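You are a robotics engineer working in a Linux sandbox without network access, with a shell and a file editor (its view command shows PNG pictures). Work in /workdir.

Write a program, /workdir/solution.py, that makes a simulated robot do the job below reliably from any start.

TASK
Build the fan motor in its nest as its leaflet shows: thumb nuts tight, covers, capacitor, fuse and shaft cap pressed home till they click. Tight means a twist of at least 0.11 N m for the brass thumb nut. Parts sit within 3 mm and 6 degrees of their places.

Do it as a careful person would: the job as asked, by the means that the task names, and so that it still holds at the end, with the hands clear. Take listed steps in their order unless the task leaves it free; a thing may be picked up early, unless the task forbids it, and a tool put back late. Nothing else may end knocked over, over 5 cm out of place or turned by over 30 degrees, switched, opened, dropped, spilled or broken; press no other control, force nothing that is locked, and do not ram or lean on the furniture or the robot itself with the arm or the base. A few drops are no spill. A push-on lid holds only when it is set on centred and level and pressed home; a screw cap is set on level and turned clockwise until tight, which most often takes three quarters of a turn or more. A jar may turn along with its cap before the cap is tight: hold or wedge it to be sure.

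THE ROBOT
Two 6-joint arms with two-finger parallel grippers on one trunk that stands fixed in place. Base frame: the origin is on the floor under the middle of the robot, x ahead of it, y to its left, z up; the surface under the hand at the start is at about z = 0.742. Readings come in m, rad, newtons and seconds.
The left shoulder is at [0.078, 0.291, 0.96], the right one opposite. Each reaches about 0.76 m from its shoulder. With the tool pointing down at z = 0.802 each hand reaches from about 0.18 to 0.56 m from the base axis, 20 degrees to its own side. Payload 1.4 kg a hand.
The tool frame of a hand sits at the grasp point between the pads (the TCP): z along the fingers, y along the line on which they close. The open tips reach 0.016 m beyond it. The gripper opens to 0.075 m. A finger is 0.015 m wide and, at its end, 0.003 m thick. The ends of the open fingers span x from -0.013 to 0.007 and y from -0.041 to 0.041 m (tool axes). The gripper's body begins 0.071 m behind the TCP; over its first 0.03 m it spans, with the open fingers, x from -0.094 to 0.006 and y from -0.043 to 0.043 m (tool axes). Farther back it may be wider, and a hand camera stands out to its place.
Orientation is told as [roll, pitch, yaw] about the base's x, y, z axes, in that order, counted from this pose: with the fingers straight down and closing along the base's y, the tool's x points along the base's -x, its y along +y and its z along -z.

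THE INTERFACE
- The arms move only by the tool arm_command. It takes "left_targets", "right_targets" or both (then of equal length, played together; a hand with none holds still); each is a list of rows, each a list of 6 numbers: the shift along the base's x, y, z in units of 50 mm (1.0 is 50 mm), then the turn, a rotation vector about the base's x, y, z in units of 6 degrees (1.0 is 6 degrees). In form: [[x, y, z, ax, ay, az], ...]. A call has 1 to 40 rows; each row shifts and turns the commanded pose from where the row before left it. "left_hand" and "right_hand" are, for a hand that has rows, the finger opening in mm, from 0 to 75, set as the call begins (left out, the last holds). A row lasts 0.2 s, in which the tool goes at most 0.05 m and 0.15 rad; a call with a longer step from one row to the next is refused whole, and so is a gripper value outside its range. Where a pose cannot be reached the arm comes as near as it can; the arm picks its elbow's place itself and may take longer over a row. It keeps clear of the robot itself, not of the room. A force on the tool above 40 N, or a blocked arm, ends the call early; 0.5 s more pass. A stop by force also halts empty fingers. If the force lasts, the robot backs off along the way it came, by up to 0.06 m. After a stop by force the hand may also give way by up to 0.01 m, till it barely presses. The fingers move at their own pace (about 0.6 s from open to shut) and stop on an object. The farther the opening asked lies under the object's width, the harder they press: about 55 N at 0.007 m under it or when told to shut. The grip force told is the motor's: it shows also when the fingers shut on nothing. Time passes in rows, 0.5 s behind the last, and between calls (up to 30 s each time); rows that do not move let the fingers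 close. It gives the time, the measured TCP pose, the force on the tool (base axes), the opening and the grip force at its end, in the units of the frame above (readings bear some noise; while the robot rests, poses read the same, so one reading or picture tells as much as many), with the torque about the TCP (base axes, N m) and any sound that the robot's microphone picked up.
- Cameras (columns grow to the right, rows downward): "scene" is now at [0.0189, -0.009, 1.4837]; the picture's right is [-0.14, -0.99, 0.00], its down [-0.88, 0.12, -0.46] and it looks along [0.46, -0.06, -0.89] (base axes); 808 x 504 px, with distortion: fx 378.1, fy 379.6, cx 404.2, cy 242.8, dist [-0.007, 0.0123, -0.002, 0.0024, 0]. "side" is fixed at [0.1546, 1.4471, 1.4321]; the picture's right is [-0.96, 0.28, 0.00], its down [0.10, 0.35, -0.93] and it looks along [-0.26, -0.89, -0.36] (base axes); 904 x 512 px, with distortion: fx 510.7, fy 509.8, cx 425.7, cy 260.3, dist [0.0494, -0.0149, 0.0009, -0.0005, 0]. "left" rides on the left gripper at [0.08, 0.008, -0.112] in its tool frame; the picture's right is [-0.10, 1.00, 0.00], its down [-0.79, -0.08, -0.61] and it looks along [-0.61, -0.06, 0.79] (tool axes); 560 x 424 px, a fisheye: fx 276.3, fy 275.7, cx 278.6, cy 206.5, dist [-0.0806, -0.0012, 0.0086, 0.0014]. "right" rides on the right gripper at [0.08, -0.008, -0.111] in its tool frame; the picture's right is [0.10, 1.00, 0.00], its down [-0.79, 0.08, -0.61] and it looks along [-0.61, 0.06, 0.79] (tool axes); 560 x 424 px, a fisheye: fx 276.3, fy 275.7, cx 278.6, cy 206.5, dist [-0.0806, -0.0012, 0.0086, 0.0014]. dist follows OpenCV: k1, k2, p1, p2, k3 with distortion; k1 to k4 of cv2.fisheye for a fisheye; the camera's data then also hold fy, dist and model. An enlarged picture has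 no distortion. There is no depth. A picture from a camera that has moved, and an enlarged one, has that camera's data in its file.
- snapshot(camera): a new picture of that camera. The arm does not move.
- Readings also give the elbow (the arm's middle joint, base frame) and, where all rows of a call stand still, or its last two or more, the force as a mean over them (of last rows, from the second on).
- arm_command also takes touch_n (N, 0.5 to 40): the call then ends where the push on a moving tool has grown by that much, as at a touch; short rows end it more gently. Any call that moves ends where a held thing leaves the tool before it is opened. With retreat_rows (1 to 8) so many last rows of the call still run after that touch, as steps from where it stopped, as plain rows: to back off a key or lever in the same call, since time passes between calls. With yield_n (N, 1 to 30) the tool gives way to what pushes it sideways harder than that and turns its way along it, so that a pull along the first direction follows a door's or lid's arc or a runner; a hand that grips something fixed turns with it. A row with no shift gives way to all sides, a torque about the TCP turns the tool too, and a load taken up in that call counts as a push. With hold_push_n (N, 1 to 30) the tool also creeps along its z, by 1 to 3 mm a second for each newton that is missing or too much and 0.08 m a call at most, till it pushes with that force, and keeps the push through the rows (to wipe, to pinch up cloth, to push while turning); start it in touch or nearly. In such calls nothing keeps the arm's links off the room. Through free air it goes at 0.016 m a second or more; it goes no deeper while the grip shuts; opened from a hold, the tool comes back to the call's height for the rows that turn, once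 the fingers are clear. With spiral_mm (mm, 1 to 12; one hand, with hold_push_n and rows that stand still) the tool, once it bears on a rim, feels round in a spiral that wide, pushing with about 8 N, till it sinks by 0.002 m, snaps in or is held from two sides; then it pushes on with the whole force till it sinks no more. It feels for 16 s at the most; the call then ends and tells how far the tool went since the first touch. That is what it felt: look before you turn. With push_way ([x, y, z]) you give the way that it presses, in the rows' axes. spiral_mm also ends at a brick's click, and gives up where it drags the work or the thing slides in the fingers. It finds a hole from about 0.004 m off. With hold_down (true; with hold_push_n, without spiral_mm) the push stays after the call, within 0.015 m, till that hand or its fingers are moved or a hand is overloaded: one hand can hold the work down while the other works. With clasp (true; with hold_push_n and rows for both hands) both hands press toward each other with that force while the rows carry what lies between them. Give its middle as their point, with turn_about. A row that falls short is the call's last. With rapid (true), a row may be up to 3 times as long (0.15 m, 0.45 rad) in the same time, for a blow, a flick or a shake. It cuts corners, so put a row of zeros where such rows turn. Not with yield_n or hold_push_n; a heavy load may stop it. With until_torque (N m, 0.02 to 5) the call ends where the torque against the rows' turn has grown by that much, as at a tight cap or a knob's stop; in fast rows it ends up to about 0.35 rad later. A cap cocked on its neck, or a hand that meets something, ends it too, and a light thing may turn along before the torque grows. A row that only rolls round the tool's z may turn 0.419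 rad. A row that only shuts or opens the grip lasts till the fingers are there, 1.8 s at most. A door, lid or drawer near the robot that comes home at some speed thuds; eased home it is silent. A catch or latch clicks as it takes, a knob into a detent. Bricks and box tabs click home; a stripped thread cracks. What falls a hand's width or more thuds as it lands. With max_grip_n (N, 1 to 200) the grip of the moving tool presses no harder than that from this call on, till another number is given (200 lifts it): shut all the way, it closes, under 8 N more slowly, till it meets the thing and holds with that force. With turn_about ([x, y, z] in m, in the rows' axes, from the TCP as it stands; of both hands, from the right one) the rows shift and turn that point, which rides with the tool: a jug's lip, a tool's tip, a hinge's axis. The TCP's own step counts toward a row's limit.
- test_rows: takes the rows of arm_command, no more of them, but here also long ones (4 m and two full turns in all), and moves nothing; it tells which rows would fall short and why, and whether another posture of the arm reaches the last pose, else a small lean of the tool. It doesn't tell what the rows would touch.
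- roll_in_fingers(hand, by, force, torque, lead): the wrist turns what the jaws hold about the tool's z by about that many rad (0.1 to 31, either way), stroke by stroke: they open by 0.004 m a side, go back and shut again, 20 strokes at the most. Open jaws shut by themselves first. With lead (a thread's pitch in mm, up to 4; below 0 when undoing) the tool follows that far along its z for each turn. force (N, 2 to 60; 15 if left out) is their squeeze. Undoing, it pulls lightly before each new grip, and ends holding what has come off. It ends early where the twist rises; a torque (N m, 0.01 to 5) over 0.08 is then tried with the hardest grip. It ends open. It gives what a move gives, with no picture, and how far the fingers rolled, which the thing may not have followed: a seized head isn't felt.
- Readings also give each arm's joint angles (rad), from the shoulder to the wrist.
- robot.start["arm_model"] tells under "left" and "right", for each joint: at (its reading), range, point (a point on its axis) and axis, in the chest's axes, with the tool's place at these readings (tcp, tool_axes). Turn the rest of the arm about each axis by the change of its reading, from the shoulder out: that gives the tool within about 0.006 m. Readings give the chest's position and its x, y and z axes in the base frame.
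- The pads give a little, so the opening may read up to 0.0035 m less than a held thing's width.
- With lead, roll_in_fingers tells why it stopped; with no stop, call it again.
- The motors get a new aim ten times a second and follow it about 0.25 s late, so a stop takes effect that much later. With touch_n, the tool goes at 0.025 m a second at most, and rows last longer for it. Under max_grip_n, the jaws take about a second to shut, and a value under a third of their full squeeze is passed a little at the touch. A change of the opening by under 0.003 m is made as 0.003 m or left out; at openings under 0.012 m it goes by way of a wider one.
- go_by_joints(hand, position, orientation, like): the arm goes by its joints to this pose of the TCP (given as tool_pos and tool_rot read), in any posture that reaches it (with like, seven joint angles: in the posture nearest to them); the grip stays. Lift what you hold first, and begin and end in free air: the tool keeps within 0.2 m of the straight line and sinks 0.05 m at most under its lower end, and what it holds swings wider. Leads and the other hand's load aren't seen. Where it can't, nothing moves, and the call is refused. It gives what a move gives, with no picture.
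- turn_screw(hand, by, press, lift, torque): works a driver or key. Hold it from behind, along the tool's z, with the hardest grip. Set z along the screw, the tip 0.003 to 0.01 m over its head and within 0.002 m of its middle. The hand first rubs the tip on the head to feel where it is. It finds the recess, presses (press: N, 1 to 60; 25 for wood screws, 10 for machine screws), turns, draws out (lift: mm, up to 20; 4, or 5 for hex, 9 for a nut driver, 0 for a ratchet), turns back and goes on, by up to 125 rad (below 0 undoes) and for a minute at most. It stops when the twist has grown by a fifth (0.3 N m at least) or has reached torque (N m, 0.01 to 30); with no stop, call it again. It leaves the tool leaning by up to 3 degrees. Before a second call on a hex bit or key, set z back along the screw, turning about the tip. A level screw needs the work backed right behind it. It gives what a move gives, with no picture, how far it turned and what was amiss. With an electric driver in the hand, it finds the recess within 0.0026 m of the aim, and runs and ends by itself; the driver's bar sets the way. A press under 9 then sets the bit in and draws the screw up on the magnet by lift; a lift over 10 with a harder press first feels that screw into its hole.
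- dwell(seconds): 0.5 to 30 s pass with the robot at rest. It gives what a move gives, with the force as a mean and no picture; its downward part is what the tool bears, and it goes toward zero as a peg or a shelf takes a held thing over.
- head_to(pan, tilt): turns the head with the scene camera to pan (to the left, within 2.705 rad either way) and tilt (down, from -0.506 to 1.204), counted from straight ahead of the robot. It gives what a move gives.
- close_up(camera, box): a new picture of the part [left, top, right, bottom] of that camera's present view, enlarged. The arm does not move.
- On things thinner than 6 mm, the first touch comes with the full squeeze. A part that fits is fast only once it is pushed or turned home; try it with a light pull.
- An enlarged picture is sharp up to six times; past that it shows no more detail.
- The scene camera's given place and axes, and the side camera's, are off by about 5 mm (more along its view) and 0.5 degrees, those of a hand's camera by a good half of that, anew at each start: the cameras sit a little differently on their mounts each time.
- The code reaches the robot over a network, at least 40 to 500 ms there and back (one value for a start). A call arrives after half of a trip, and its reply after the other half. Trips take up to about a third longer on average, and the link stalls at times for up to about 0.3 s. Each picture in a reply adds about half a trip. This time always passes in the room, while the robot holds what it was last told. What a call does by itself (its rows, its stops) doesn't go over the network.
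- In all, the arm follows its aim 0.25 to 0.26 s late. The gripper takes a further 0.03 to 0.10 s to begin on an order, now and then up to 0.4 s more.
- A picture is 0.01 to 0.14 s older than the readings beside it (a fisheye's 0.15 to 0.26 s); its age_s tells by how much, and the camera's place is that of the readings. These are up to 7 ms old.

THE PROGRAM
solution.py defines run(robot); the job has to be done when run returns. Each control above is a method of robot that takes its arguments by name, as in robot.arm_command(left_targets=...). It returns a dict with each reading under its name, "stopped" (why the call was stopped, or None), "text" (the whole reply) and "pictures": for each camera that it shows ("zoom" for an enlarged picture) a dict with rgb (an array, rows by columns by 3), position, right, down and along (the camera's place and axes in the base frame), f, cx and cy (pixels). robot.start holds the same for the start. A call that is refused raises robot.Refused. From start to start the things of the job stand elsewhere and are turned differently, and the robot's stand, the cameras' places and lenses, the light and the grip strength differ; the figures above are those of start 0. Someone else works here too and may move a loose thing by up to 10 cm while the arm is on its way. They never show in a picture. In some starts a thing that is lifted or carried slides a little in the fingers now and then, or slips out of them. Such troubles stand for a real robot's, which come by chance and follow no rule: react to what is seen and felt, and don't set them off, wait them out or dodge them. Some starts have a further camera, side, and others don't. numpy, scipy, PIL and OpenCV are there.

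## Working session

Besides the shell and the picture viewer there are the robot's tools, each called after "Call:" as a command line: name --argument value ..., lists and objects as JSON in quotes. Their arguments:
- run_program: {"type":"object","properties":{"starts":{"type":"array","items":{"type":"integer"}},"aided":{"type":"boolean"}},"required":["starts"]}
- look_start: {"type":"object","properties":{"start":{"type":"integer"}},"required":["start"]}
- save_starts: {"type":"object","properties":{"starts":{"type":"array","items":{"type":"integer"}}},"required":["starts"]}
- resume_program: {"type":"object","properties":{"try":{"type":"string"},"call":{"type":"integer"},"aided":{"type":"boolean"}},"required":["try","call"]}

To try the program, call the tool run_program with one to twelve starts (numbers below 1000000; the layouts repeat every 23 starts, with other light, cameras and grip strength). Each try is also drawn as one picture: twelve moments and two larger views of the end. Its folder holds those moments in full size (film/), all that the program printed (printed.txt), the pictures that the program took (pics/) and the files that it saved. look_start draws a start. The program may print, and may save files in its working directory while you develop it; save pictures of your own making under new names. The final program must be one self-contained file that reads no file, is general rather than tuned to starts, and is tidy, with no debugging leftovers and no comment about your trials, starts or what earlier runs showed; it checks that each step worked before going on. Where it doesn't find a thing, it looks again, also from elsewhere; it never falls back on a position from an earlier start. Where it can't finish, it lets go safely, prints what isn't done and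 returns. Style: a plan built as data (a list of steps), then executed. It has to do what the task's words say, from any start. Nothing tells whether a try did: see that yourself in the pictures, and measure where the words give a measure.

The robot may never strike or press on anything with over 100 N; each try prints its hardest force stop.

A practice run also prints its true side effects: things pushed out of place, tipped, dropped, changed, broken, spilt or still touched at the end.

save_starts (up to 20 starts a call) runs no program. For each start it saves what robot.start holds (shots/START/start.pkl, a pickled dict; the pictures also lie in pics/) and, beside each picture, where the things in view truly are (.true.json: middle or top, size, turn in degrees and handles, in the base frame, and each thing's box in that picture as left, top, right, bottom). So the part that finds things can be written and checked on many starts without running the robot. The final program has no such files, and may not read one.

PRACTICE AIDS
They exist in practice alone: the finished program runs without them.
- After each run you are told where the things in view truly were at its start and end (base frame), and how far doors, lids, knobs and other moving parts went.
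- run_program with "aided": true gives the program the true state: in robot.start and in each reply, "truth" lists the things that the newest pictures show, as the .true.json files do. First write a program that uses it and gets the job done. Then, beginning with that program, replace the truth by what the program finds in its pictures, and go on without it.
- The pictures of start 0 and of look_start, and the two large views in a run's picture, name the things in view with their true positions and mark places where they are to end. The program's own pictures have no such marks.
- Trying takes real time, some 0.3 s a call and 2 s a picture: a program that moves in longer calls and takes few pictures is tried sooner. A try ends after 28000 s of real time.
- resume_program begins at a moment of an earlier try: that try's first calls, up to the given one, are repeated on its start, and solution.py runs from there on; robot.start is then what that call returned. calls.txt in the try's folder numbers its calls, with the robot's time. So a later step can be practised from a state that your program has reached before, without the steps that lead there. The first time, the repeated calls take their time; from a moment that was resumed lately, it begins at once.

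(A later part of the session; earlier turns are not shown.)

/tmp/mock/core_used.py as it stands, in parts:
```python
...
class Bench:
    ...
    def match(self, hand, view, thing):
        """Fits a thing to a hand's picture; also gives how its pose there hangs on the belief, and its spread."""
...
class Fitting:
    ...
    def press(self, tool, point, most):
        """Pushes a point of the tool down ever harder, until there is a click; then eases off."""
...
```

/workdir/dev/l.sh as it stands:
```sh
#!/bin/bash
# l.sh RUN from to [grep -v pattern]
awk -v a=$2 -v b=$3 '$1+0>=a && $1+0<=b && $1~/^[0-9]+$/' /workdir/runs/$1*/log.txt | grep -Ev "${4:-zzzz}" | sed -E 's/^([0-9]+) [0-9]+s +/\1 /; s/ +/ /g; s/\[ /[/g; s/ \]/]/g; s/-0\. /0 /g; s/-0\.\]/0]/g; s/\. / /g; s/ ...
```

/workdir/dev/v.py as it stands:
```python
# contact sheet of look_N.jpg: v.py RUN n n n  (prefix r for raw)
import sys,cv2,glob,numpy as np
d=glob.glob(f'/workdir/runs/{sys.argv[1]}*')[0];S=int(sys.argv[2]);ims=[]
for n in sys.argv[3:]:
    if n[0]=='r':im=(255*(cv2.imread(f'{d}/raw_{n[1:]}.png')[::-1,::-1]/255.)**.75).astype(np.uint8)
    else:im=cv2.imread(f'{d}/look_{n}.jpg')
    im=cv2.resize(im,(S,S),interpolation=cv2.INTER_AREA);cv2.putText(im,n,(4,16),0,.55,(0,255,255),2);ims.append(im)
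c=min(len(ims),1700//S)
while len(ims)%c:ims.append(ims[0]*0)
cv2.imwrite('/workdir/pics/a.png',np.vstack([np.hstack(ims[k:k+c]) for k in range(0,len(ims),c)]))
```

```bash
cd /workdir; bash dev/s.sh 032
```

```text
# 032_start24
0@0 find lost []; 1@6 find; 2@15 find; 3@24 fuse r10>10* r-34>56* [53 stop the force on the tool ] r12>12 r12>12r; 4@83 press THUMB !100 the fuse is not in its seat lost [] !105 a place is out of reach lost []; 5@109 capacitor r-42>48 r-43>55* r12>12 r12>12r (snap); 7@152 bush r16>16 r16>16rrrrrrrrrrrr; 9@217 felt r56>56 [221 stop the held thing left th] r56>57r; 10@237 black r60>60 r60>60r !255 the black cover is not in the fingers r58>60* lost [] r60>60 r59>60r (snap); 12@296 spacer r16>16 r16>16rr; 13@322 gather NONE r42>42 lost []; 14@342 stator r24>24 r23>24r; 15@365 rotor r16>16 r16>15rr; 16@395 spacer r16>16 r16>16r; 17@423 shield r28>28 r28>28rr; 18@448 nut r20>20 r20>20r; 19@468 screw tw0.257/124; 26@532 bush r32>32 r31>32r; 28@566 felt r12>12 r13>11r; 29@590 blue r20>20 r20>20rr (snap); 31@620 shaft r-6>84 r-6>-3* r-10>80 r-9>-2* r-10>80 r-11>86rrrrrrrrrrrrrrrrrrrrrrrr !740 the shaft cap does not go in r78>-12* lost [] r50>-40 r50>-40r (snap) | end 783 1772s
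# 032_start32
0@0 find lost []; 1@6 find; 2@14 find; 3@23 fuse r46>-44* l28>28 l29>33rrr (snap); 5@85 capacitor l2>2* l-34>56* l16>16 l17>17r (snap); 7@152 bush l16>16 l15>15rrrrrrrrrrrrrrrrrrrrrrrr !237 the bush does not go in l14>15* !240 the bush is not in the fingers l17>15* lost ['spacer'] r44>44* !253 the bush is not where it was lost ['spacer', 'bush'] | end 258 564s
# 032_start46
0@0 find lost []; 1@6 find; 2@14 find; 3@23 fuse r10>10* [34 stop the held thing left th] !35 stopped in row 20 (right hand): the held thing left the lost [] r18>18* r-34>56* [65 stop the held thing left th] (thud) !66 stopped in row 7 (right hand): the held thing left the  lost []; 5@71 capacitor r2>2* r54>-36 r54>-38rrrrrrrrrrrrrrrrrrrrrrrr !177 the capacitor does not go in r-48>45* lost [] r50>-40 [199 stop the held thing left th] !200 stopped in row 12 (right hand): the held thing left the lost []; 7@205 bush l16>16 l15>16rrrrrrrrrrrrrrrrrrrr; 9@293 felt l-16>-16 [302 stop the held thing left th] l-15>-16r; 10@318 black l-20>-20 l-20>-20r; 11@340 press THUMB (snap); 12@354 spacer r24>24 r24>24rr; 13@380 gather; 14@380 stator l24>24 l24>24r; 15@402 rotor r16>16 r16>15r; 16@423 spacer l20>20 l20>20r; 17@447 shield r28>28 r28>28rr; 18@473 nut r44>44 r44>44r; 19@500 screw tw0.165/86; 26@578 bush l16>16 l16>16rr; 27@611 press THUMB; 28@628 felt r16>16 [639 stop the held thing left th] r17>15r; 29@658 blue l16>16 l16>16rr (snap); 31@698 shaft r54>-36 r54>-35rr (snap) | end 732 1727s
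# 032_start57
0@0 find lost []; 1@6 find; 2@14 find; 3@23 fuse l46>-44* l28>28 l28>28r (snap); 5@74 capacitor r2>2* r-38>52 r-37>53rrr (snap); 7@133 bush l24>24 l24>24rrrrrrrrrrrrrrrrrrrrrrr^r^ !220 the bush does not go in l23>26* !223 the bush is not in the fingers l27>26* lost ['bush'] NONE NONE l-10>-10 lost ['bush'] l-34>56* l16>16 l16>16 !281 the hand's camera does not find the nest l15>16* lost ['bush'] | end 292 698s
```

View /workdir/runs/032_start24/film.png

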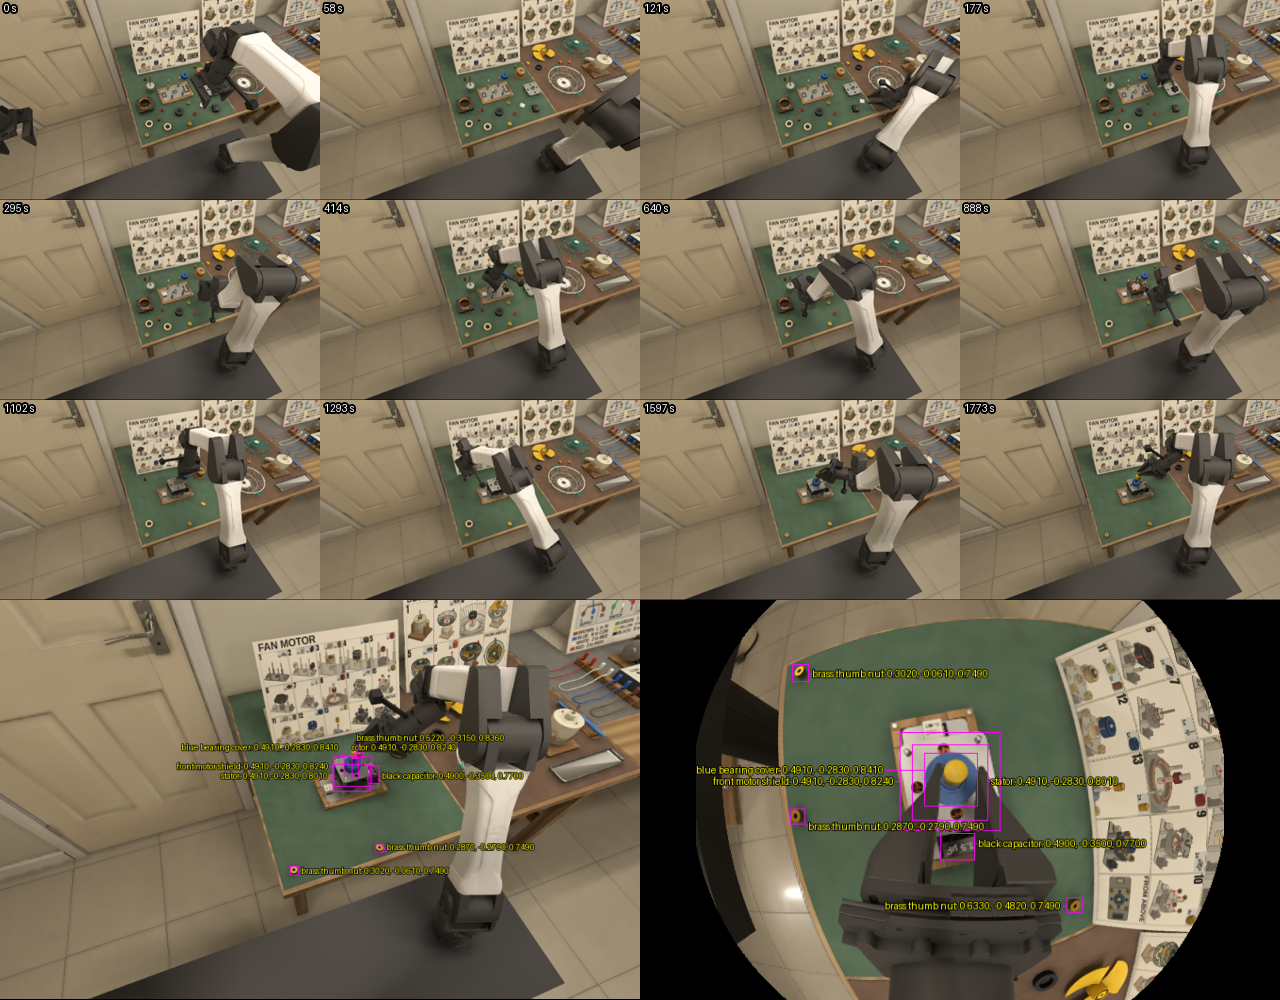

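```bash
cd /workdir; bash dev/l.sh 032_start32 160 186 'see nest'; echo ...; bash dev/l.sh 032_start32 228 244 'see nest'
```

```text
160 l take.settle 20 at [-111.1 -176.7 35.3] tilt [0.3 0.3] yaw 45.1 F [-1.5 -0.2 -0.2] w14.6 g50 
161 see bush ok sup 0.87 n227 d [0 -0.1 1.4] [-0.1 -0.1 0] at [-110.7 -176.9 36.4] tilt [0.2 0.2] yaw 45.1
161 PLAN bush left pitch 15>15 final True cost 0.8 open 22 goal at [0 0 13] tilt [0 0] yaw 105.0
162 l travel.settle 33 at [0.3 0.1 32.8] tilt [0.2 0.3] yaw 105.0 F [-0.5 -0.1 -0.7] w14.6 g50 
164 see bush ok sup 0.76 n112 d [-0.7 0 0.7] [0.3 -0.5 0] at [-0.1 -0.9 33.3] tilt [0.1 0] yaw 105.1
165 l enter.rub 19 at [0 0.7 21.4] tilt [-0.1 0] yaw 104.9 F [1.1 -0.9 0.5] w14.6 g50 
167 see bush ok sup 0.79 n114 d [-0.8 0.1 0.8] [0 0.1 0] at [0.2 -0.2 21.8] tilt [-0.1 0] yaw 104.8
168 l enter.rub 15 at [-0.2 0 21.6] tilt [0 0.1] yaw 105.0 F [-0.3 -0.6 0] w14.6 g50 
170 see bush ok sup 0.81 n115 d [-0.3 0 0.3] [0 -0.1 0] at [0.1 -0.3 21.8] tilt [-0.1 0] yaw 104.9
171 l enter.rub 15 at [-0.3 0.1 21.6] tilt [0.1 0] yaw 105.0 F [-1.4 0.1 0.6] w14.6 g50 
173 see bush ok sup 0.79 n115 d [-0.5 0 0.3] [0 0.1 0] at [0 -0.4 21.9] tilt [0.1 0.1] yaw 104.9
174 l enter.rub 15 at [-0.3 -0.4 21.8] tilt [-0.1 0] yaw 104.9 F [-0.1 -0.6 0.8] w14.6 g50 
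176 see bush ok sup 0.82 n115 d [-0.3 0 0.3] [0 0.1 0] at [-0.2 -0.5 21.9] tilt [-0.1 0.1] yaw 104.9
177 l enter.rub 15 at [-0.6 -0.1 21.9] tilt [0 0.2] yaw 104.9 F [0.1 0 0.9] w14.6 g50 
179 see bush ok sup 0.79 n115 d [-0.2 0 0.2] [0 -0.1 0] at [-0.2 -0.6 22] tilt [-0.1 0.1] yaw 104.9
180 l enter.rub 15 at [-0.4 -0.3 21.8] tilt [0.2 0.3] yaw 105.1 F [-0.8 1 0.3] w14.6 g50 
182 see bush ok sup 0.79 n128 d [0 0 -0.1] [0.1 -0.1 0] at [-0.1 -0.5 21.9] tilt [0.2 0.1] yaw 105.0
183 l enter.rub 15 at [-0.2 0.2 21.8] tilt [0.5 0.3] yaw 104.9 F [0.2 -1.3 1.9] w14.6 g50 
185 see bush ok sup 0.79 n126 d [0.1 0 -0.1] [0.1 0 0] at [0 -0.4 21.9] tilt [0.5 0.2] yaw 104.9
186 l enter.rub 15 at [-0.6 -0.2 21.8] tilt [-0.2 0.2] yaw 104.9 F [0 -0.3 0.8] w14.6 g50 
...
228 l enter.rub 15 at [-0.7 -1.3 21.1] tilt [0.3 1] yaw 105.0 F [-0.3 0.6 1.5] w14.6 g49 
230 see bush ok sup 0.79 n108 d [-0.2 0 0.2] [0 0 0] at [-1.2 -0.7 21.4] tilt [0.3 1] yaw 105.1
231 l enter.rub 15 at [-1.1 -0.6 21] tilt [1 1.1] yaw 105.1 F [-0.4 -0.7 1.9] w14.6 g50 
233 see bush ok sup 0.78 n109 d [-0.3 0 0.3] [0.1 0 0] at [-1.4 -0.9 21.4] tilt [1.1 1.2] yaw 105.1
234 l enter.rub 15 at [-1.6 -0.7 21.3] tilt [0.5 0.9] yaw 104.9 F [-0.5 -1.1 1.4] w14.6 g50 
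236 see bush ok sup 0.79 n111 d [-0.1 0.1 0.2] [0 -0.1 0] at [-1.6 -0.9 21.5] tilt [0.5 0.9] yaw 104.9
237 l run.glide 5 at [-1.4 -1.7 24.6] tilt [0.5 1.1] yaw 105.1 F [0.6 0.1 -2.9] w14.6 g50 
237 PRINT Trouble: the bush does not go in
237 PLAN bush left pitch 14>15 final False cost 0.2 open 22 goal at [12.8 -171.1 0] tilt [0 0] yaw 60.2
238 l travel.settle 32 at [20.3 -169.9 31] tilt [-1.5 -0.2] yaw 60.5 F [0.3 -0.5 3.7] w14.6 g50 
239 see bush NO sup 0.37 n229 d [1.7 -1.8 -1.8] [-1.1 -0.6 0] at [20.3 -169.9 31] tilt [-1.5 -0.2] yaw 60.5
239 see bush NO sup 0.38 n230 d [2.3 -2.5 -2.4] [-1.8 -0.9 0] at [20.3 -169.9 31] tilt [-1.5 -0.2] yaw 60.5
240 see bush NO sup 0.39 n217 d [1.2 -1.4 -2.8] [8.6 9.7 0] at [24.6 -169.9 31.7] tilt [-16.3 -0.3] yaw 61.6
240 PRINT Trouble: the bush is not in the fingers
240 PLAN bush left pitch 17>15 final False cost 0.2 open 22 goal at [12.8 -171.1 0] tilt [0 0] yaw 60.2
241 l travel.settle 17 at [22 -171.2 29.5] tilt [-1.8 0.1] yaw 60.3 F [0.1 -0.9 5.3] w14.6 g50 
242 l set_aside.glide 10 at [23.7 -172.8 26.6] tilt [-2.8 0.2] yaw 60.5 F [-1.4 1.4 12.1] w14.6 g50 
243 l set_aside.let_go 2 tcp [374 -55.8 796] F [-0.2 -0.5 5.9] w14.6 g49 
244 l let_go.grip 2 tcp [372.9 -55 794.9] F [0.6 0.2 1.8] w29.6 g0 
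```

```bash
cd /workdir; for r in 57 46 24; do echo $r; awk '/STEP 7 /,/STEP 9 /' runs/032_start$r/log.txt | grep -E 'see bush|press.push|STOP|PRINT' | sed -E 's/ +/ /g; s/\[ /[/g' | awk '/see bush/{match($0,/at \[[^]]*\] tilt \[[^]]*\]/); printf "%s %s | ", $1, substr($0,RSTART+3,RLENGTH-3); next} /press.push/{match($0,/at \[[^]]*\]/); a=substr($0,RSTART+3,RLENGTH-3); match($0,/F \[[^]]*\]/); printf "P%s %s | ", a, substr($0,RSTART+2,RLENGTH-2); next}{print}' | sed 's/ tilt//g' | cut -c1-1500; echo; done
```

```text
57
136 [-106.1 139.1 0. ] [0.3 0.4] | 142 [-107.2 139.3 30.7] [0.4 0.5] | 145 [0.4 0.4 34.6] [0.1 0.1] | 148 [0.8 1.4 23.4] [-0.1 -0.3] | 151 [-0.8 -1.3 23.3] [0. 0.1] | 154 [-0.4 -0.5 21.3] [0. 0.2] | 157 [-0.9 -0.9 21.8] [0.1 0.2] | 160 [-1.1 -1. 22. ] [0.2 0.4] | 163 [-1.2 -1.1 22. ] [0.4 0.6] | 166 [-1.1 -1. 21.8] [0.8 1.3] | 169 [-1.4 -1.2 21.8] [0.4 0.5] | 172 [-1.5 -1.5 21.9] [0.7 1.3] | 175 [-1.6 -1.4 21.9] [0.7 1. ] | 178 [-1.9 -1.7 22.1] [1.3 1.4] | 181 [-1.9 -1.6 22. ] [0.8 0.8] | 184 [-2. -1.7 22. ] [0.9 1.2] | 187 [-1.9 -1.6 21.9] [1. 1.1] | 190 [-1.9 -1.6 21.8] [1.2 1.6] | 193 [-2.1 -1.7 21.7] [1. 1.] | 196 [-2.4 -2. 21.8] [1.2 1.5] | 199 [-2.6 -2.4 21.9] [1. 1.3] | 202 [-2.5 -2.2 21.9] [1.2 1.4] | 205 [-2.7 -2.4 21.8] [1. 0.9] | 208 [-2.6 -2.3 21.9] [1.1 1.4] | 211 [-2.7 -2.5 21.8] [1. 1.1] | 214 [-2.9 -2.8 22. ] [1.3 1.4] | 218 [-3.3 -3.2 22.3] [1.1 1.4] | 220 497s PRINT Trouble: the bush does not go in
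222 [156.1 -110.1 28.9] [-0.5 -1.5] | 222 [156.1 -110.1 28.9] [-0.5 -1.5] | 223 [156.1 -110.1 28.9] [-0.5 -1.5] | 223 504s PRINT Trouble: the bush is not in the fingers
236 [150.3 -167.1 8. ] [0.7 57.3] | 238 [150.2 -167.3 8. ] [0.7 57.3] | 255 [-184.5 -161.3 8. ] [-55.2 15.5] | 257 [-184.3 -161.2 8. ] [-55.1 15.6] | 262 [-183.2 -162.8 43.3] [-55. 16.2] | 265 [81.4 -182.1 16.8] [0.2 0.6] | 271 [86.7 -175.3 0. ] [0.1 0.2] | 277 [86.8 -176.4 35. ] [0. 0.4] | 281 677s PRINT Trouble: the hand's camera does not find the nest
283 [85.9 -176.2 23. ] [0.1 -0.2] | 

46
207 [-196.9 96. 0. ] [0.3 0.3] | 209 [-197. 96.1 0. ] [0.4 0.3] | 216 [-198.4 96.4 33.8] [0.8 0.5] | 219 [-1.3 -2. 34.5] [0.5 0. ] | 222 [1.4 1.1 23.3] [-0.3 -0.5] | 225 [-0.6 -0.5 22.3] [-0.1 0.1] | 228 [0. -0.5 21.9] [0.1 0. ] | 231 [-0.1 -0.5 22. ] [-0. -0.1] | 234 [-0. -0.5 21.9] [-0. 0.1] | 237 [-0. -0.5 21.9] [0.1 0.1] | 240 [0.1 -0.5 21.8] [0.3 0.5] | 243 [-0.2 -0.6 21.9] [-0. 0.2] | 246 [-0.2 -0.6 21.9] [0.4 0.8] | 249 [-0.2 -0.8 21.9] [0.1 0.5] | 252 [-0. -0.5 21.4] [0.3 0.6] | 255 [-0.2 -0.6 21.5] [0.3 0.7] | 258 [-0.3 -0.6 21.6] [0.1 0.6] | 261 [-0.3 -0.7 21.6] [0.2 0.8] | 264 [-0.3 -0.7 21.5] [0.4 1.2] | 267 [-0.3 -0.7 21.4] [0. 0.8] | 270 [-0.4 -0.5 21.5] [0.2 1.1] | 273 [-0.4 -0.6 21.3] [0.2 0.8] | 276 [-0.4 -0.6 21.3] [0.6 1.5] | 279 [-0.7 -0.6 20.7] [0.4 0.9] | P[-0.1 -1.5 20. ] [-1.6 1.3 4. ] | P[-0.5 -2. 19.4] [-2.2 1.3 8.8] | P[-0.8 -2.2 17.4] [-1.5 1.1 12. ] | P[-2. -2.3 13.8] [-1. 1.8 14.7] | P[-2.5 -2.4 12.5] [-0.4 1. 20.3] | P[-2. -3.5 12.2] [-0.7 1. 23.2] | P[0. -1. 14.3] [-1.1 0.8 -0.4] | 293 [-0.4 -0.1 13.9] [0.4 0.3] | 

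24
155 [-142. -126. -0.] [0. 0.3] | 157 [-142.2 -126. 0. ] [0. 0.4] | 164 [-141.7 -125.8 35.2] [-0. 0.3] | 167 [-0.7 -1.3 32.3] [-0.1 0.6] | 170 [0.3 -0.3 22.1] [-0.1 0.4] | 173 [0.2 -0.1 21.9] [0. -0.2] | 176 [0.2 -0.1 21.9] [-0.1 0.3] | 179 [0.2 -0.1 21.9] [-0.1 -0.1] | 182 [0.1 0. 21.7] [-0.2 -0.1] | 185 [0. 0.1 21.6] [-0.2 0.2] | 188 [0. 0.2 21.5] [-0.3 0.3] | 191 [0. 0.2 21.6] [-0.1 -0.3] | 194 [-0.1 0.1 21.5] [-0.1 0.1] | 197 [-0.1 0.2 21.4] [-0.2 0.1] | 200 [-0.2 0.2 21.3] [-0.2 0.3] | 203 [-0.3 0.4 21.1] [-0. -0.4] | P[0.6 0.4 19.1] [0.3 -0.2 6.6] | P[0.5 0.1 18.8] [0.3 -0.4 10.1] | P[1.3 -0.3 16.3] [-2.9 0.6 13.3] | P[0.8 -0.5 15. ] [-3.3 0.2 16.7] | P[1.4 -0.8 11.5] [-2.3 -0.9 19. ] | P[1.7 -1.1 11.2] [-1.4 -0.3 23.7] | P[-0.6 0.7 13.3] [-0.2 0.5 -0.9] | 217 [0.1 0.2 13.4] [-0.4 0.5] | 
```

```bash
cd /workdir; cat > dev/e.sh <<'EOF'
#!/bin/bash
# e.sh RUN from to name : compact trace of sightings and pushes
awk -v a=$2 -v b=$3 '$1+0>=a && $1+0<=b && $1~/^[0-9]+$/' /workdir/runs/$1*/log.txt | grep -E "see $4|press.push|STOP|PRINT|heard|marks|PLAN" | sed -E 's/ +/ /g; s/\[ /[/g; s/ \]/]/g' | awk '/ see /{match($0,/at \[[^]]*\] tilt \[[^]]*\]/); a=substr($0,RSTART+3,RLENGTH-3); match($0,/sup [0-9.]*/); printf "%s%s %s %s | ", $1, ($0~/ NO /?"NO":""), substr($0,RSTART+5,3), a; next} /press.push/{match($0,/(at|tcp) \[[^]]*\]/); a=substr($0,RSTART+3,RLENGTH-3); match($0,/F \[[^]]*\]/); printf "P%s %s | ", a, substr($0,RSTART+2,RLENGTH-2); next}{$2="";print substr($0,1,110)}' | sed -E 's/ tilt//g; s/\. / /g; s/\.\]/]/g; s/-0 /0 /g'
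EOF
bash dev/e.sh 032_start46 71 125 capacitor; echo; echo; bash dev/e.sh 032_start46 170 205 capacitor
```

```text
71  PLAN capacitor right pitch 2>2 final False cost 11.1 open 52 goal at [289.9 41 9] [-19.7 -53.8] yaw
74 .69 [-2 -147.9 9.1] [55.6 -13.6] | 76 .68 [-2.3 -148.1 9.1] [55.6 -13.7] | 76  marks [np.float64(1.32), np.float64(0.8), np.float64(0.11), np.float64(0.42)]
82 .64 [-2.6 -146.6 45.2] [55.6 -13.7] | 84 .72 [289.6 41.5 28.5] [-20.1 -53.7] | 88  PLAN capacitor right pitch 54>-36 final True cost 7.8 open 52 goal at [66 0 13] [0 0] yaw -0.0
90 .70 [287.2 44.9 9.1] [-20.2 -53.6] | 90  marks [0.0, 0.0, 0.0, 0.0]
95 .74 [285.4 39.3 43.9] [-20.2 -53.6] | 95  PLAN capacitor right pitch 54>-38 final True cost 5.8 open 44 goal at [66 0 13] [0 0] yaw -180.
98 .84 [70.1 -1.3 27.5] [-2.2 0.5] | 101 .80 [67.1 1.2 25.7] [-3.1 -0.4] | 104 .82 [67.4 0 23.4] [0.3 0.4] | 107 .80 [67.3 0.6 23.9] [-1.5 0.3] | 110 .64 [63.3 4.1 28.8] [0.5 -0.1] | 113 .64 [63.8 4.9 30.8] [0.7 -0.3] | 116 .63 [63.8 4.4 33.5] [2.1 -1.1] | 119 .64 [64.6 4.3 33.5] [1.8 -1.3] | 122 .66 [64.5 4.6 32.6] [2.4 -0.9] | 125 .66 [64.1 5.3 31.1] [2.7 -0.6] | 

170 .62 [62.3 10.4 37.3] [3 -1.9] | 173 .62 [63.3 9.4 35.2] [3 -2.4] | 176 .64 [65.1 6.9 31.4] [3.2 -2.1] | 177  PRINT Trouble: the capacitor does not go in
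177  PLAN capacitor right pitch -48>45 final False cost 4.8 open 44 goal at [284.8 41.9 9] [-0.2 -57.3] 
180 .63 [282.4 38.7 27.3] [-0.3 -57.3] | 189  PLAN capacitor right pitch 50>-40 final True cost 7.4 open 52 goal at [66 0 13] [0 -0] yaw -0.
191 .56 [279.6 49.2 9.1] [1.8 -57.3] | 193 .66 [279.8 48.9 9.1] [1.4 -57.3] | 193  marks [np.float64(0.43), np.float64(0.37), np.float64(0.28), np.float64(0.43)]
199  STOPPED stopped in row 12 (right hand): the held thing left the tool; the commanded pose is now the measu
200  PRINT Trouble: stopped in row 12 (right hand): the held thing left the tool; the commanded pose is now th
205  PLAN bush left pitch 16>16 final True cost 2.9 open 30 goal at [0 0 13] [0 -0] yaw -0.0
```

```bash
cd /workdir; python dev/v.py 032_start46 400 92 93 100 102 106 109 112 175 194 196 2>&1 | tail -1; ls runs/032_start46/look_* | sed 's/.*look_//; s/.jpg//' | sort -n | awk '$1>70 && $1<205' | tr '\n' ' '
```

```text
74 76 82 84 90 95 97 98 100 101 103 104 106 107 109 110 112 113 115 116 118 119 121 122 124 125 127 128 130 131 133 134 136 137 139 140 142 143 145 146 148 149 151 152 154 155 157 158 160 161 163 164 166 167 169 170 172 173 175 176 180 191 193 
```

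```bash
cd /workdir; python dev/v.py 032_start46 400 76 90 95 98 101 107 110 191; bash dev/l.sh 032_start46 96 112 'see cap'
```

```text
96 r travel.settle 40 at [67.5 0 27.9] tilt [-0.3 0.3] yaw 179.9 F [-0.8 -0.6 -0.9] w37.0 g55 
97 see nest ok sup 0.87 n529 d [1 2 0.8] [0.5 0 0.1] 
98 see nest ok sup 0.94 n235 d [0.1 -0.1 -0.5] [0.1 0 0] 
99 r line_up.settle 16 at [65.5 1.4 24.9] tilt [-0.2 -0.3] yaw -179.9 F [0.1 0 -0.7] w37.0 g55 
100 see nest ok sup 0.87 n529 d [0.2 0.1 -0.3] [0 0.1 -0.1] 
101 see nest ok sup 0.96 n301 d [0.2 0 0.1] [-0.4 0.2 -0.1] 
102 r line_up.settle 16 at [67.3 -0.2 23.5] tilt [-0.4 0.2] yaw 179.8 F [0.5 -0.4 -1.1] w37.0 g55 
103 see nest ok sup 0.88 n501 d [-0.4 0.4 0.2] [0.1 0 0.1] 
104 see nest ok sup 0.94 n288 d [0.1 0 -0.3] [-0.1 0 -0.1] 
105 r enter.rub 18 at [65.2 0.5 23] tilt [0.6 0.1] yaw 180.0 F [-1.2 -1 4.1] w37.0 g55 
106 see nest ok sup 0.87 n490 d [-0.4 1.1 -0.7] [0 0.1 0.2] 
107 see nest ok sup 0.90 n319 d [0.1 -0.1 -0.2] [0.3 -0.1 0.1] 
108 r enter.rub 15 at [63.5 4.6 28] tilt [0.8 -0.2] yaw 179.5 F [-0.8 -0.1 6] w37.0 g54 
109 see nest ok sup 0.85 n483 d [0.4 -0.5 -0.5] [0 0 0] 
110 see nest ok sup 0.86 n343 d [0.2 -0.2 -0.1] [0.3 -0.1 0.2] 
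111 r enter.rub 15 at [63 4.5 30] tilt [1.3 -0.3] yaw 179.5 F [0.3 -0.2 6.5] w37.0 g55 
112 see nest ok sup 0.86 n470 d [-0.6 0.5 -0.6] [0 0.1 0.2] 
```

View /workdir/pics/a.png

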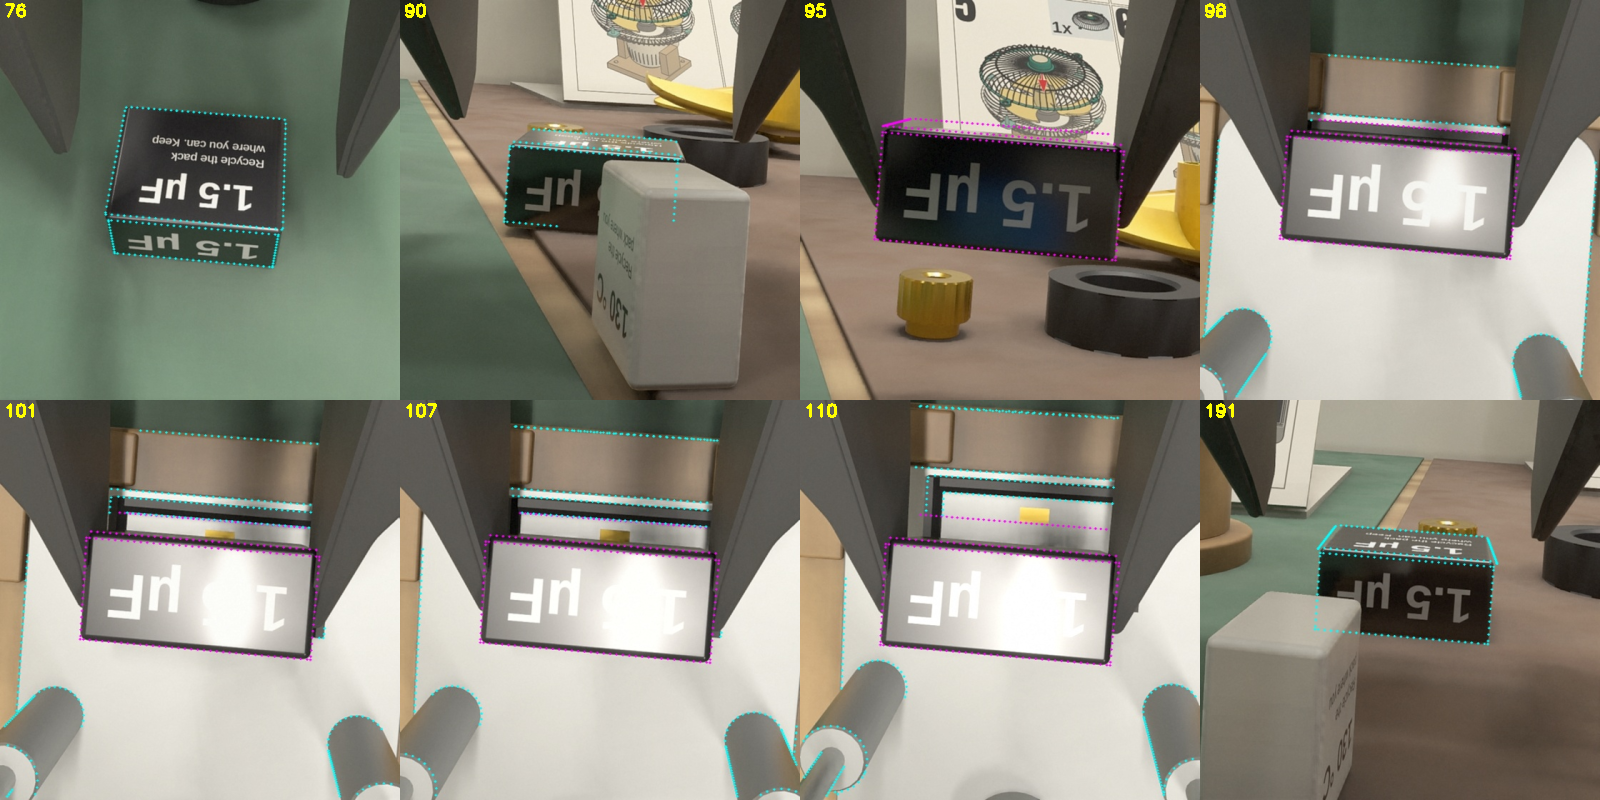

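```bash
cd /workdir; bash dev/l.sh 032_start46 23 37; echo; bash dev/l.sh 032_start46 52 68; echo;  bash dev/l.sh 032_start46 189 201; python dev/v.py 032_start46 400 25 27 33 45 51 57 59 64 >/dev/null; ls runs/032_start46/look_* | sed 's/.*look_//; s/.jpg//' | sort -n | awk '$1>22 && $1<70' | tr '\n' ' '
```

```text
23 see nest ok sup 0.87 n587 d [0.1 -1 -0.4] [0.1 -0.3 0] 
23 offsets right [-20.9 -8.2 12.9 -5.1 1.6 12.4] trim [-1.2 -1.7 -3.8 1.5 0.1 -1.3]
23 ==== STEP 3 set the fuse in
23 PLAN fuse right pitch 10>10 final False cost 14.1 open 36 goal at [288.5 -104.4 7] tilt [-19.5 53.9] yaw 143.2
24 r travel.settle 27 tcp [408.5 -268.7 795.9] F [0.7 0.8 -0.1] w35.9 g0 
25 see fuse ok sup 0.84 n209 d [-3.5 -0.1 -2] [0.3 0.3 -0.5] at [290.8 -26.2 7] tilt [-57 -6.3] yaw 163.3
26 r approach.settle 16 tcp [406 -270.2 795.6] F [0.5 0.3 0] w35.9 g0 
27 see fuse ok sup 0.83 n183 d [-0.3 0.6 -0.7] [0.1 0 0] at [290.7 -26.2 7] tilt [-57 -6.2] yaw 161.2
27 marks [np.float64(-0.22), np.float64(-0.31), np.float64(-0.34), np.float64(-0.32)] 
28 r take.glide 10 tcp [407.9 -264.8 764.9] F [-0.4 0.6 0.6] w35.9 g0 
29 r home_in.nudge 2 tcp [407.1 -263.3 761.9] F [-0.7 -0.7 1.1] w35.9 g0 
30 r home_in.nudge 2 tcp [404.8 -262.8 761.1] F [0.6 -0.1 0.7] w35.9 g0 
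31 r take.grip 2 tcp [402.9 -263.1 760.7] F [-0.3 -1 1.6] w21.1 g55 
32 r take.settle 20 at [291.4 -29.2 42] tilt [-56.9 -6.3] yaw 164.1 F [-0.1 -1.3 -0.5] w21.1 g55 
33 see fuse ok sup 0.74 n184 d [-0.4 2.8 -1] [0.5 0.7 0.6] at [289.1 -29.4 41.6] tilt [-56.9 -6.9] yaw -148.3
34 STOPPED stopped in row 20 (right hand): the held thing left the tool; the commanded pose is now the measured one
35 r travel.settle 33 at [284.2 -106.9 25.5] tilt [-19.2 54] yaw -112.3 F [-0.4 0.1 -0.7] w0.0 g42 
35 PRINT Trouble: stopped in row 20 (right hand): the held thing left the tool; the commanded pose is now the measured one
36 r clear_hands.park 20 tcp [101.4 -512.6 995.5] F [1.2 -0.9 -0.8] w0.0 g42 

52 r set_aside.glide 7 at [287.5 -101.3 5.9] tilt [-19.3 53.9] yaw 131.1 F [0.1 0.2 0.8] w21.1 g55 
53 r set_aside.let_go 2 tcp [340.5 -270 761.5] F [-0.7 -0.7 0.2] w21.1 g55 
54 r let_go.grip 2 tcp [340.6 -270.1 761.5] F [1 -0.3 -0.8] w35.9 g0 
55 r let_go.glide 10 tcp [337.2 -270.6 792.3] F [0.2 -0.1 -1.1] w35.9 g0 
55 PLAN fuse right pitch -34>56 final False cost 10.5 open 36 goal at [-15.6 -92.3 0] tilt [0 0] yaw 164.8
56 r travel.settle 28 tcp [371.1 -258 789.3] F [0 -0.9 -0.3] w35.9 g0 
57 see fuse ok sup 0.77 n198 d [-4.6 -2.5 3] [0 0.3 -0.2] at [289.2 -103.7 7] tilt [-19.3 54] yaw 117.4
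58 r approach.settle 16 tcp [369.5 -260.4 790.5] F [0.6 1 -0.7] w35.9 g0 
59 see fuse ok sup 0.74 n197 d [-0.2 0.2 1] [-0.1 -0.1 -0.1] at [289.1 -104 7] tilt [-19.2 54] yaw 82.7
59 marks [np.float64(-0.28), np.float64(-0.4), np.float64(-0.41), np.float64(-0.35)] 
60 r take.glide 10 tcp [351.5 -265.9 762.2] F [2.2 -0.1 0.2] w35.9 g0 
61 r home_in.nudge 2 tcp [350.6 -266.8 760.4] F [0 0.7 1.1] w35.9 g0 
62 r take.grip 2 tcp [350.5 -267.3 760.2] F [-2.8 -0.2 1.3] w21.1 g55 
63 r take.settle 20 at [288.9 -103.7 41.4] tilt [-19.1 54] yaw 153.3 F [0.6 0.5 -0.1] w21.1 g55 
64 see fuse ok sup 0.65 n225 d [0 0.3 -1.1] [2.1 -1 0.4] at [288.7 -103.6 40.4] tilt [-19.4 53.9] yaw 154.6
65 STOPPED stopped in row 7 (right hand): the held thing left the tool; the commanded pose is now the measured one
65 TEXT heard: thud
66 r travel.settle 39 at [252.8 -107.4 105.4] tilt [-21.2 49.5] yaw 124.7 F [-0.1 -0.1 0.2] w0.0 g42 
66 PRINT Trouble: stopped in row 7 (right hand): the held thing left the tool; the commanded pose is now the measured one
67 r clear_hands.park 19 tcp [100.7 -520.7 999.4] F [0.2 -0.8 1] w0.0 g42 

189 SURVEY lost []
189 PLAN capacitor right pitch 50>-40 final True cost 7.4 open 52 goal at [66 0 13] tilt [0 0] yaw -0.0
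190 r travel.settle 36 tcp [431.8 -264.5 783.2] F [-0.5 -0.3 1.2] w52.1 g0 
191 see capacitor ok sup 0.56 n184 d [-6.3 -1.4 1.1] [-0.1 0.2 0.7] at [279.6 49.2 9.1] tilt [1.8 -57.3] yaw -74.5
192 r approach.settle 16 tcp [429.1 -266.5 783.8] F [0.7 0 0.9] w52.1 g0 
193 see capacitor ok sup 0.66 n152 d [-0.4 -0.3 0.6] [-0.1 0 -0.4] at [279.8 48.9 9.1] tilt [1.4 -57.3] yaw -62.1
193 marks [np.float64(0.43), np.float64(0.37), np.float64(0.28), np.float64(0.43)] 
194 r take.glide 10 tcp [453.3 -265.1 762.5] F [0.5 -0.5 1.3] w52.1 g0 
195 r home_in.nudge 2 tcp [455.3 -266 761.3] F [-0.9 -0.4 1] w52.1 g0 
196 r home_in.nudge 2 tcp [453.1 -265.5 758.1] F [-0.9 -0.3 1] w52.1 g0 
197 r home_in.nudge 2 tcp [454.7 -265.9 760.4] F [0 0.3 -1.3] w52.1 g0 
198 r take.grip 2 tcp [455.7 -265.6 762.3] F [1.2 0.2 0] w37.4 g55 
199 STOPPED stopped in row 12 (right hand): the held thing left the tool; the commanded pose is now the measured one
200 r take.settle 20 at [279 48.8 44.5] tilt [1.4 -57.3] yaw -141.3 F [0.4 0.4 0.6] w0.0 g41 
200 PRINT Trouble: stopped in row 12 (right hand): the held thing left the tool; the commanded pose is now the measured one
201 r clear_hands.park 21 tcp [99.8 -515.9 996.4] F [0.7 1.2 -0.8] w0.0 g41 
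23 25 27 33 42 44 49 51 57 59 64 [ WARN:0@0.021] global loadsave.cpp:275 findDecoder imread_('/workdir/runs/032_start46/look_45.jpg'): can't open/read file: check file path/integrity
Traceback (most recent call last):
  File "/workdir/dev/v.py", line 7, in <module>
    im=cv2.resize(im,(S,S),interpolation=cv2.INTER_AREA);cv2.putText(im,n,(4,16),0,.55,(0,255,255),2);ims.append(im)
cv2.error: OpenCV(4.12.0) /io/opencv/modules/imgproc/src/resize.cpp:4208: error: (-215:Assertion failed) !ssize.empty() in function 'resize'
```

```bash
cd /workdir; bash dev/e.sh 032_start24 620 690 shaft | sed 's/np.float64//g'; echo; echo; bash dev/e.sh 032_start24 735 790 shaft| sed 's/np.float64//g'; echo;  bash dev/e.sh 032_start46 698 740 shaft| sed 's/np.float64//g';ls runs/032_start24/look_* | sed 's/.*look_//; s/.jpg//' | sort -n | awk '$1>620 && $1<680' | tr '\n' ' '
```

```text
620  PLAN shaft cap right pitch -6>84 final True cost 7.6 open 28 goal at [0 0 130.5] [0 0] yaw 0.0
622 .81 [123.3 -132.1 7.3] [-33.7 46.4] | 624 .82 [123.4 -132.7 7.3] [-33.7 46.4] | 624  marks [(-0.05), 0.0, 0.0, 0.0]
630 .76 [124 -131.8 44.2] [-33.3 46.5] | 630  PLAN shaft cap right pitch -6>-3 final False cost 3.7 open 20 goal at [190.5 -89.6 7.2] [19.3 53.9] 
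632 .75 [189.6 -91 27.8] [19.6 53.8] | 636  PLAN shaft cap right pitch -10>80 final True cost 7.5 open 28 goal at [0 0 130.5] [0 0] yaw -0
638 .86 [186.8 -87.3 7.2] [19.4 53.9] | 640 .82 [186.3 -88.3 7.3] [19.3 54] | 640  marks [(-0.03), 0.0, 0.0, 0.0]
645 .71 [187 -88.7 40.6] [19.7 53.3] | 645  PLAN shaft cap right pitch -9>-2 final False cost 3.5 open 20 goal at [190.5 -89.6 7.2] [19.3 53.9] 
647 .70 [190.1 -89.7 27.8] [19.3 53.9] | 651  PLAN shaft cap right pitch -10>80 final True cost 7.5 open 28 goal at [0 0 130.5] [0 0] yaw -
653 .83 [187.3 -85 7.3] [19.2 54] | 655 .81 [187 -84.7 7.3] [19.1 54] | 655  marks [(-0.05), 0.0, 0.0, 0.0]
661 .77 [187.7 -85 39.9] [18.8 53.7] | 661  PLAN shaft cap right pitch -11>86 final True cost 4.8 open 21 goal at [0 0 130.5] [0 0] yaw 1
664 .86 [-0.9 -0.5 171] [-0.2 -1.3] | 667 .86 [0.1 -0.5 158.6] [0 -0.4] | 670 .82 [-0.9 -0.2 150.3] [1.9 -2.6] | 673 .84 [0.5 -0.4 150.3] [1.3 -1.7] | 676 .84 [-0.3 1.1 150.3] [0.3 -1] | 679 .86 [-0.4 -2 150.3] [0.3 -0.9] | 682 .87 [-0.5 -0.5 150.4] [0.6 -1.2] | 685 .88 [0.2 -0.5 150.4] [0.2 -0.9] | 688 .87 [-2.1 1.3 150.4] [0 -1.1] | 

736 .87 [-0.3 1 150.5] [0 -0.7] | 739 .86 [0.1 -0.8 150.6] [-0.3 -0.6] | 740  PRINT Trouble: the shaft cap does not go in
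740  PLAN shaft cap right pitch 78>-12 final False cost 3.9 open 21 goal at [130.7 -129.9 7.2] [19.3 53.9
742 .77 [129 -132.2 25.9] [18.6 53.5] | 751  PLAN shaft cap right pitch 50>-40 final True cost 6.7 open 28 goal at [0 0 130.5] [0 -0] yaw 0.
753 .00 [136.5 -107.4 7.2] [-18.9 -54.1] | 755 .00 [136.6 -107.9 7.2] [-18.8 -54.1] | 755  marks [0.0, 0.0, (-0.3), 0.0]
760 .69 [135.9 -108.5 42.8] [-20 -53.7] | 760  PLAN shaft cap right pitch 50>-40 final True cost 2.8 open 21 goal at [0 0 130.5] [0 -0] yaw 1
764 .91 [1.2 -4.1 163.3] [0.6 -0.7] | 767 .92 [0 -0.6 158.9] [0.1 0.1] | 770 .92 [1.7 -1 145.7] [-0.9 0] | P[0.3 -0.1 133.9] [0.5 -0.6 4.2] | P[2 0 132.9] [-1.5 -0.3 8.3] | P[1.3 -0.2 132.2] [-1.7 -0.5 11.4] | P[2.3 -0.5 131.2] [-1.9 0.1 15] | 776  TEXT heard: snap
P[1.7 -1.4 129.8] [-1.4 0.5 19.1] | P[-0.6 0.3 134.2] [0.2 -0.7 1.4] | 783 .00 [0.3 -0.5 132.7] [0.3 -0.7] | 
698  PLAN shaft cap right pitch 54>-36 final True cost 6.7 open 28 goal at [0 0 130.5] [0 -0] yaw 0.
702 .98 [95.4 109 7.2] [16.9 -54.7] | 704 .99 [95.6 108.5 7.2] [17 -54.7] | 704  marks [0.0, 0.0, (-0.22), 0.0]
710 .79 [96.1 109.7 42.4] [17.8 -54.4] | 710  PLAN shaft cap right pitch 54>-35 final True cost 2.3 open 21 goal at [0 0 130.5] [0 0] yaw 60
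714 .76 [0.1 -4 158.4] [-0.2 -0.1] | 717 .78 [-0.1 -1.3 149.1] [0.7 0] | 720 .79 [0 -1.3 145.1] [0.3 0.4] | P[-0.2 -0.4 133.8] [-1.2 -0.5 4.4] | P[0 -0.9 132.6] [0.4 1.2 8.2] | P[-1 -1.6 131.3] [1.1 1.1 13] | 725  TEXT heard: snap
P[-0.3 -2.7 129.3] [-0.4 -0.6 15.9] | P[1.4 0.6 134.3] [-1.6 -0.7 0.5] | 732 .00 [0 -1 132.7] [0 -0.8] | 622 624 630 632 638 640 645 647 653 655 661 663 664 666 667 669 670 672 673 675 676 678 679 
```

```bash
cd /workdir; python dev/v.py 032_start24 400 624 661 667 676 755 760 767 783;  bash dev/l.sh 032_start24 668 677 'see '; grep -E 'sup 1.00' runs/032_start24/log.txt | head -3 | cut -c1-100
```

```text
668 TEXT stops so far: 1, the hardest at 43 N
668 r enter.rub 19 at [-0.8 -0.5 149.8] tilt [-0.3 -0.6] yaw 135.1 F [-0.6 -0.8 1.2] w13.8 g56 
671 TEXT stops so far: 1, the hardest at 43 N
671 r enter.rub 15 at [0.2 -0.6 149.7] tilt [-0.2 -0.4] yaw 135.0 F [0.3 -0.1 0.7] w13.8 g55 
674 TEXT stops so far: 1, the hardest at 43 N
674 r enter.rub 15 at [-0.6 0.9 150.2] tilt [-0.3 -0.5] yaw 135.1 F [0.3 -0.2 1.5] w13.8 g56 
677 TEXT stops so far: 1, the hardest at 43 N
677 r enter.rub 15 at [-0.2 -2.1 150] tilt [-0.2 -0.5] yaw 135.1 F [-0.7 -0.1 0.8] w13.8 g56 
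753 1714s    see shaft cap ok sup 1.00 n54 d [-5.1 -0.4 -0.4] [-0.   0.   0.5] at [ 136.5 -107.4    
755 1719s    see shaft cap ok sup 1.00 n77 d [-1.6 -0.2  0.2] [ 0.   0.2 -0. ] at [ 136.6 -107.9    
783 1772s    see shaft cap ok sup 1.00 n89 d [-1.  -0.6  4.6] [ 0.3 -0.7 -0. ] at [  0.3  -0.5 132.7
```

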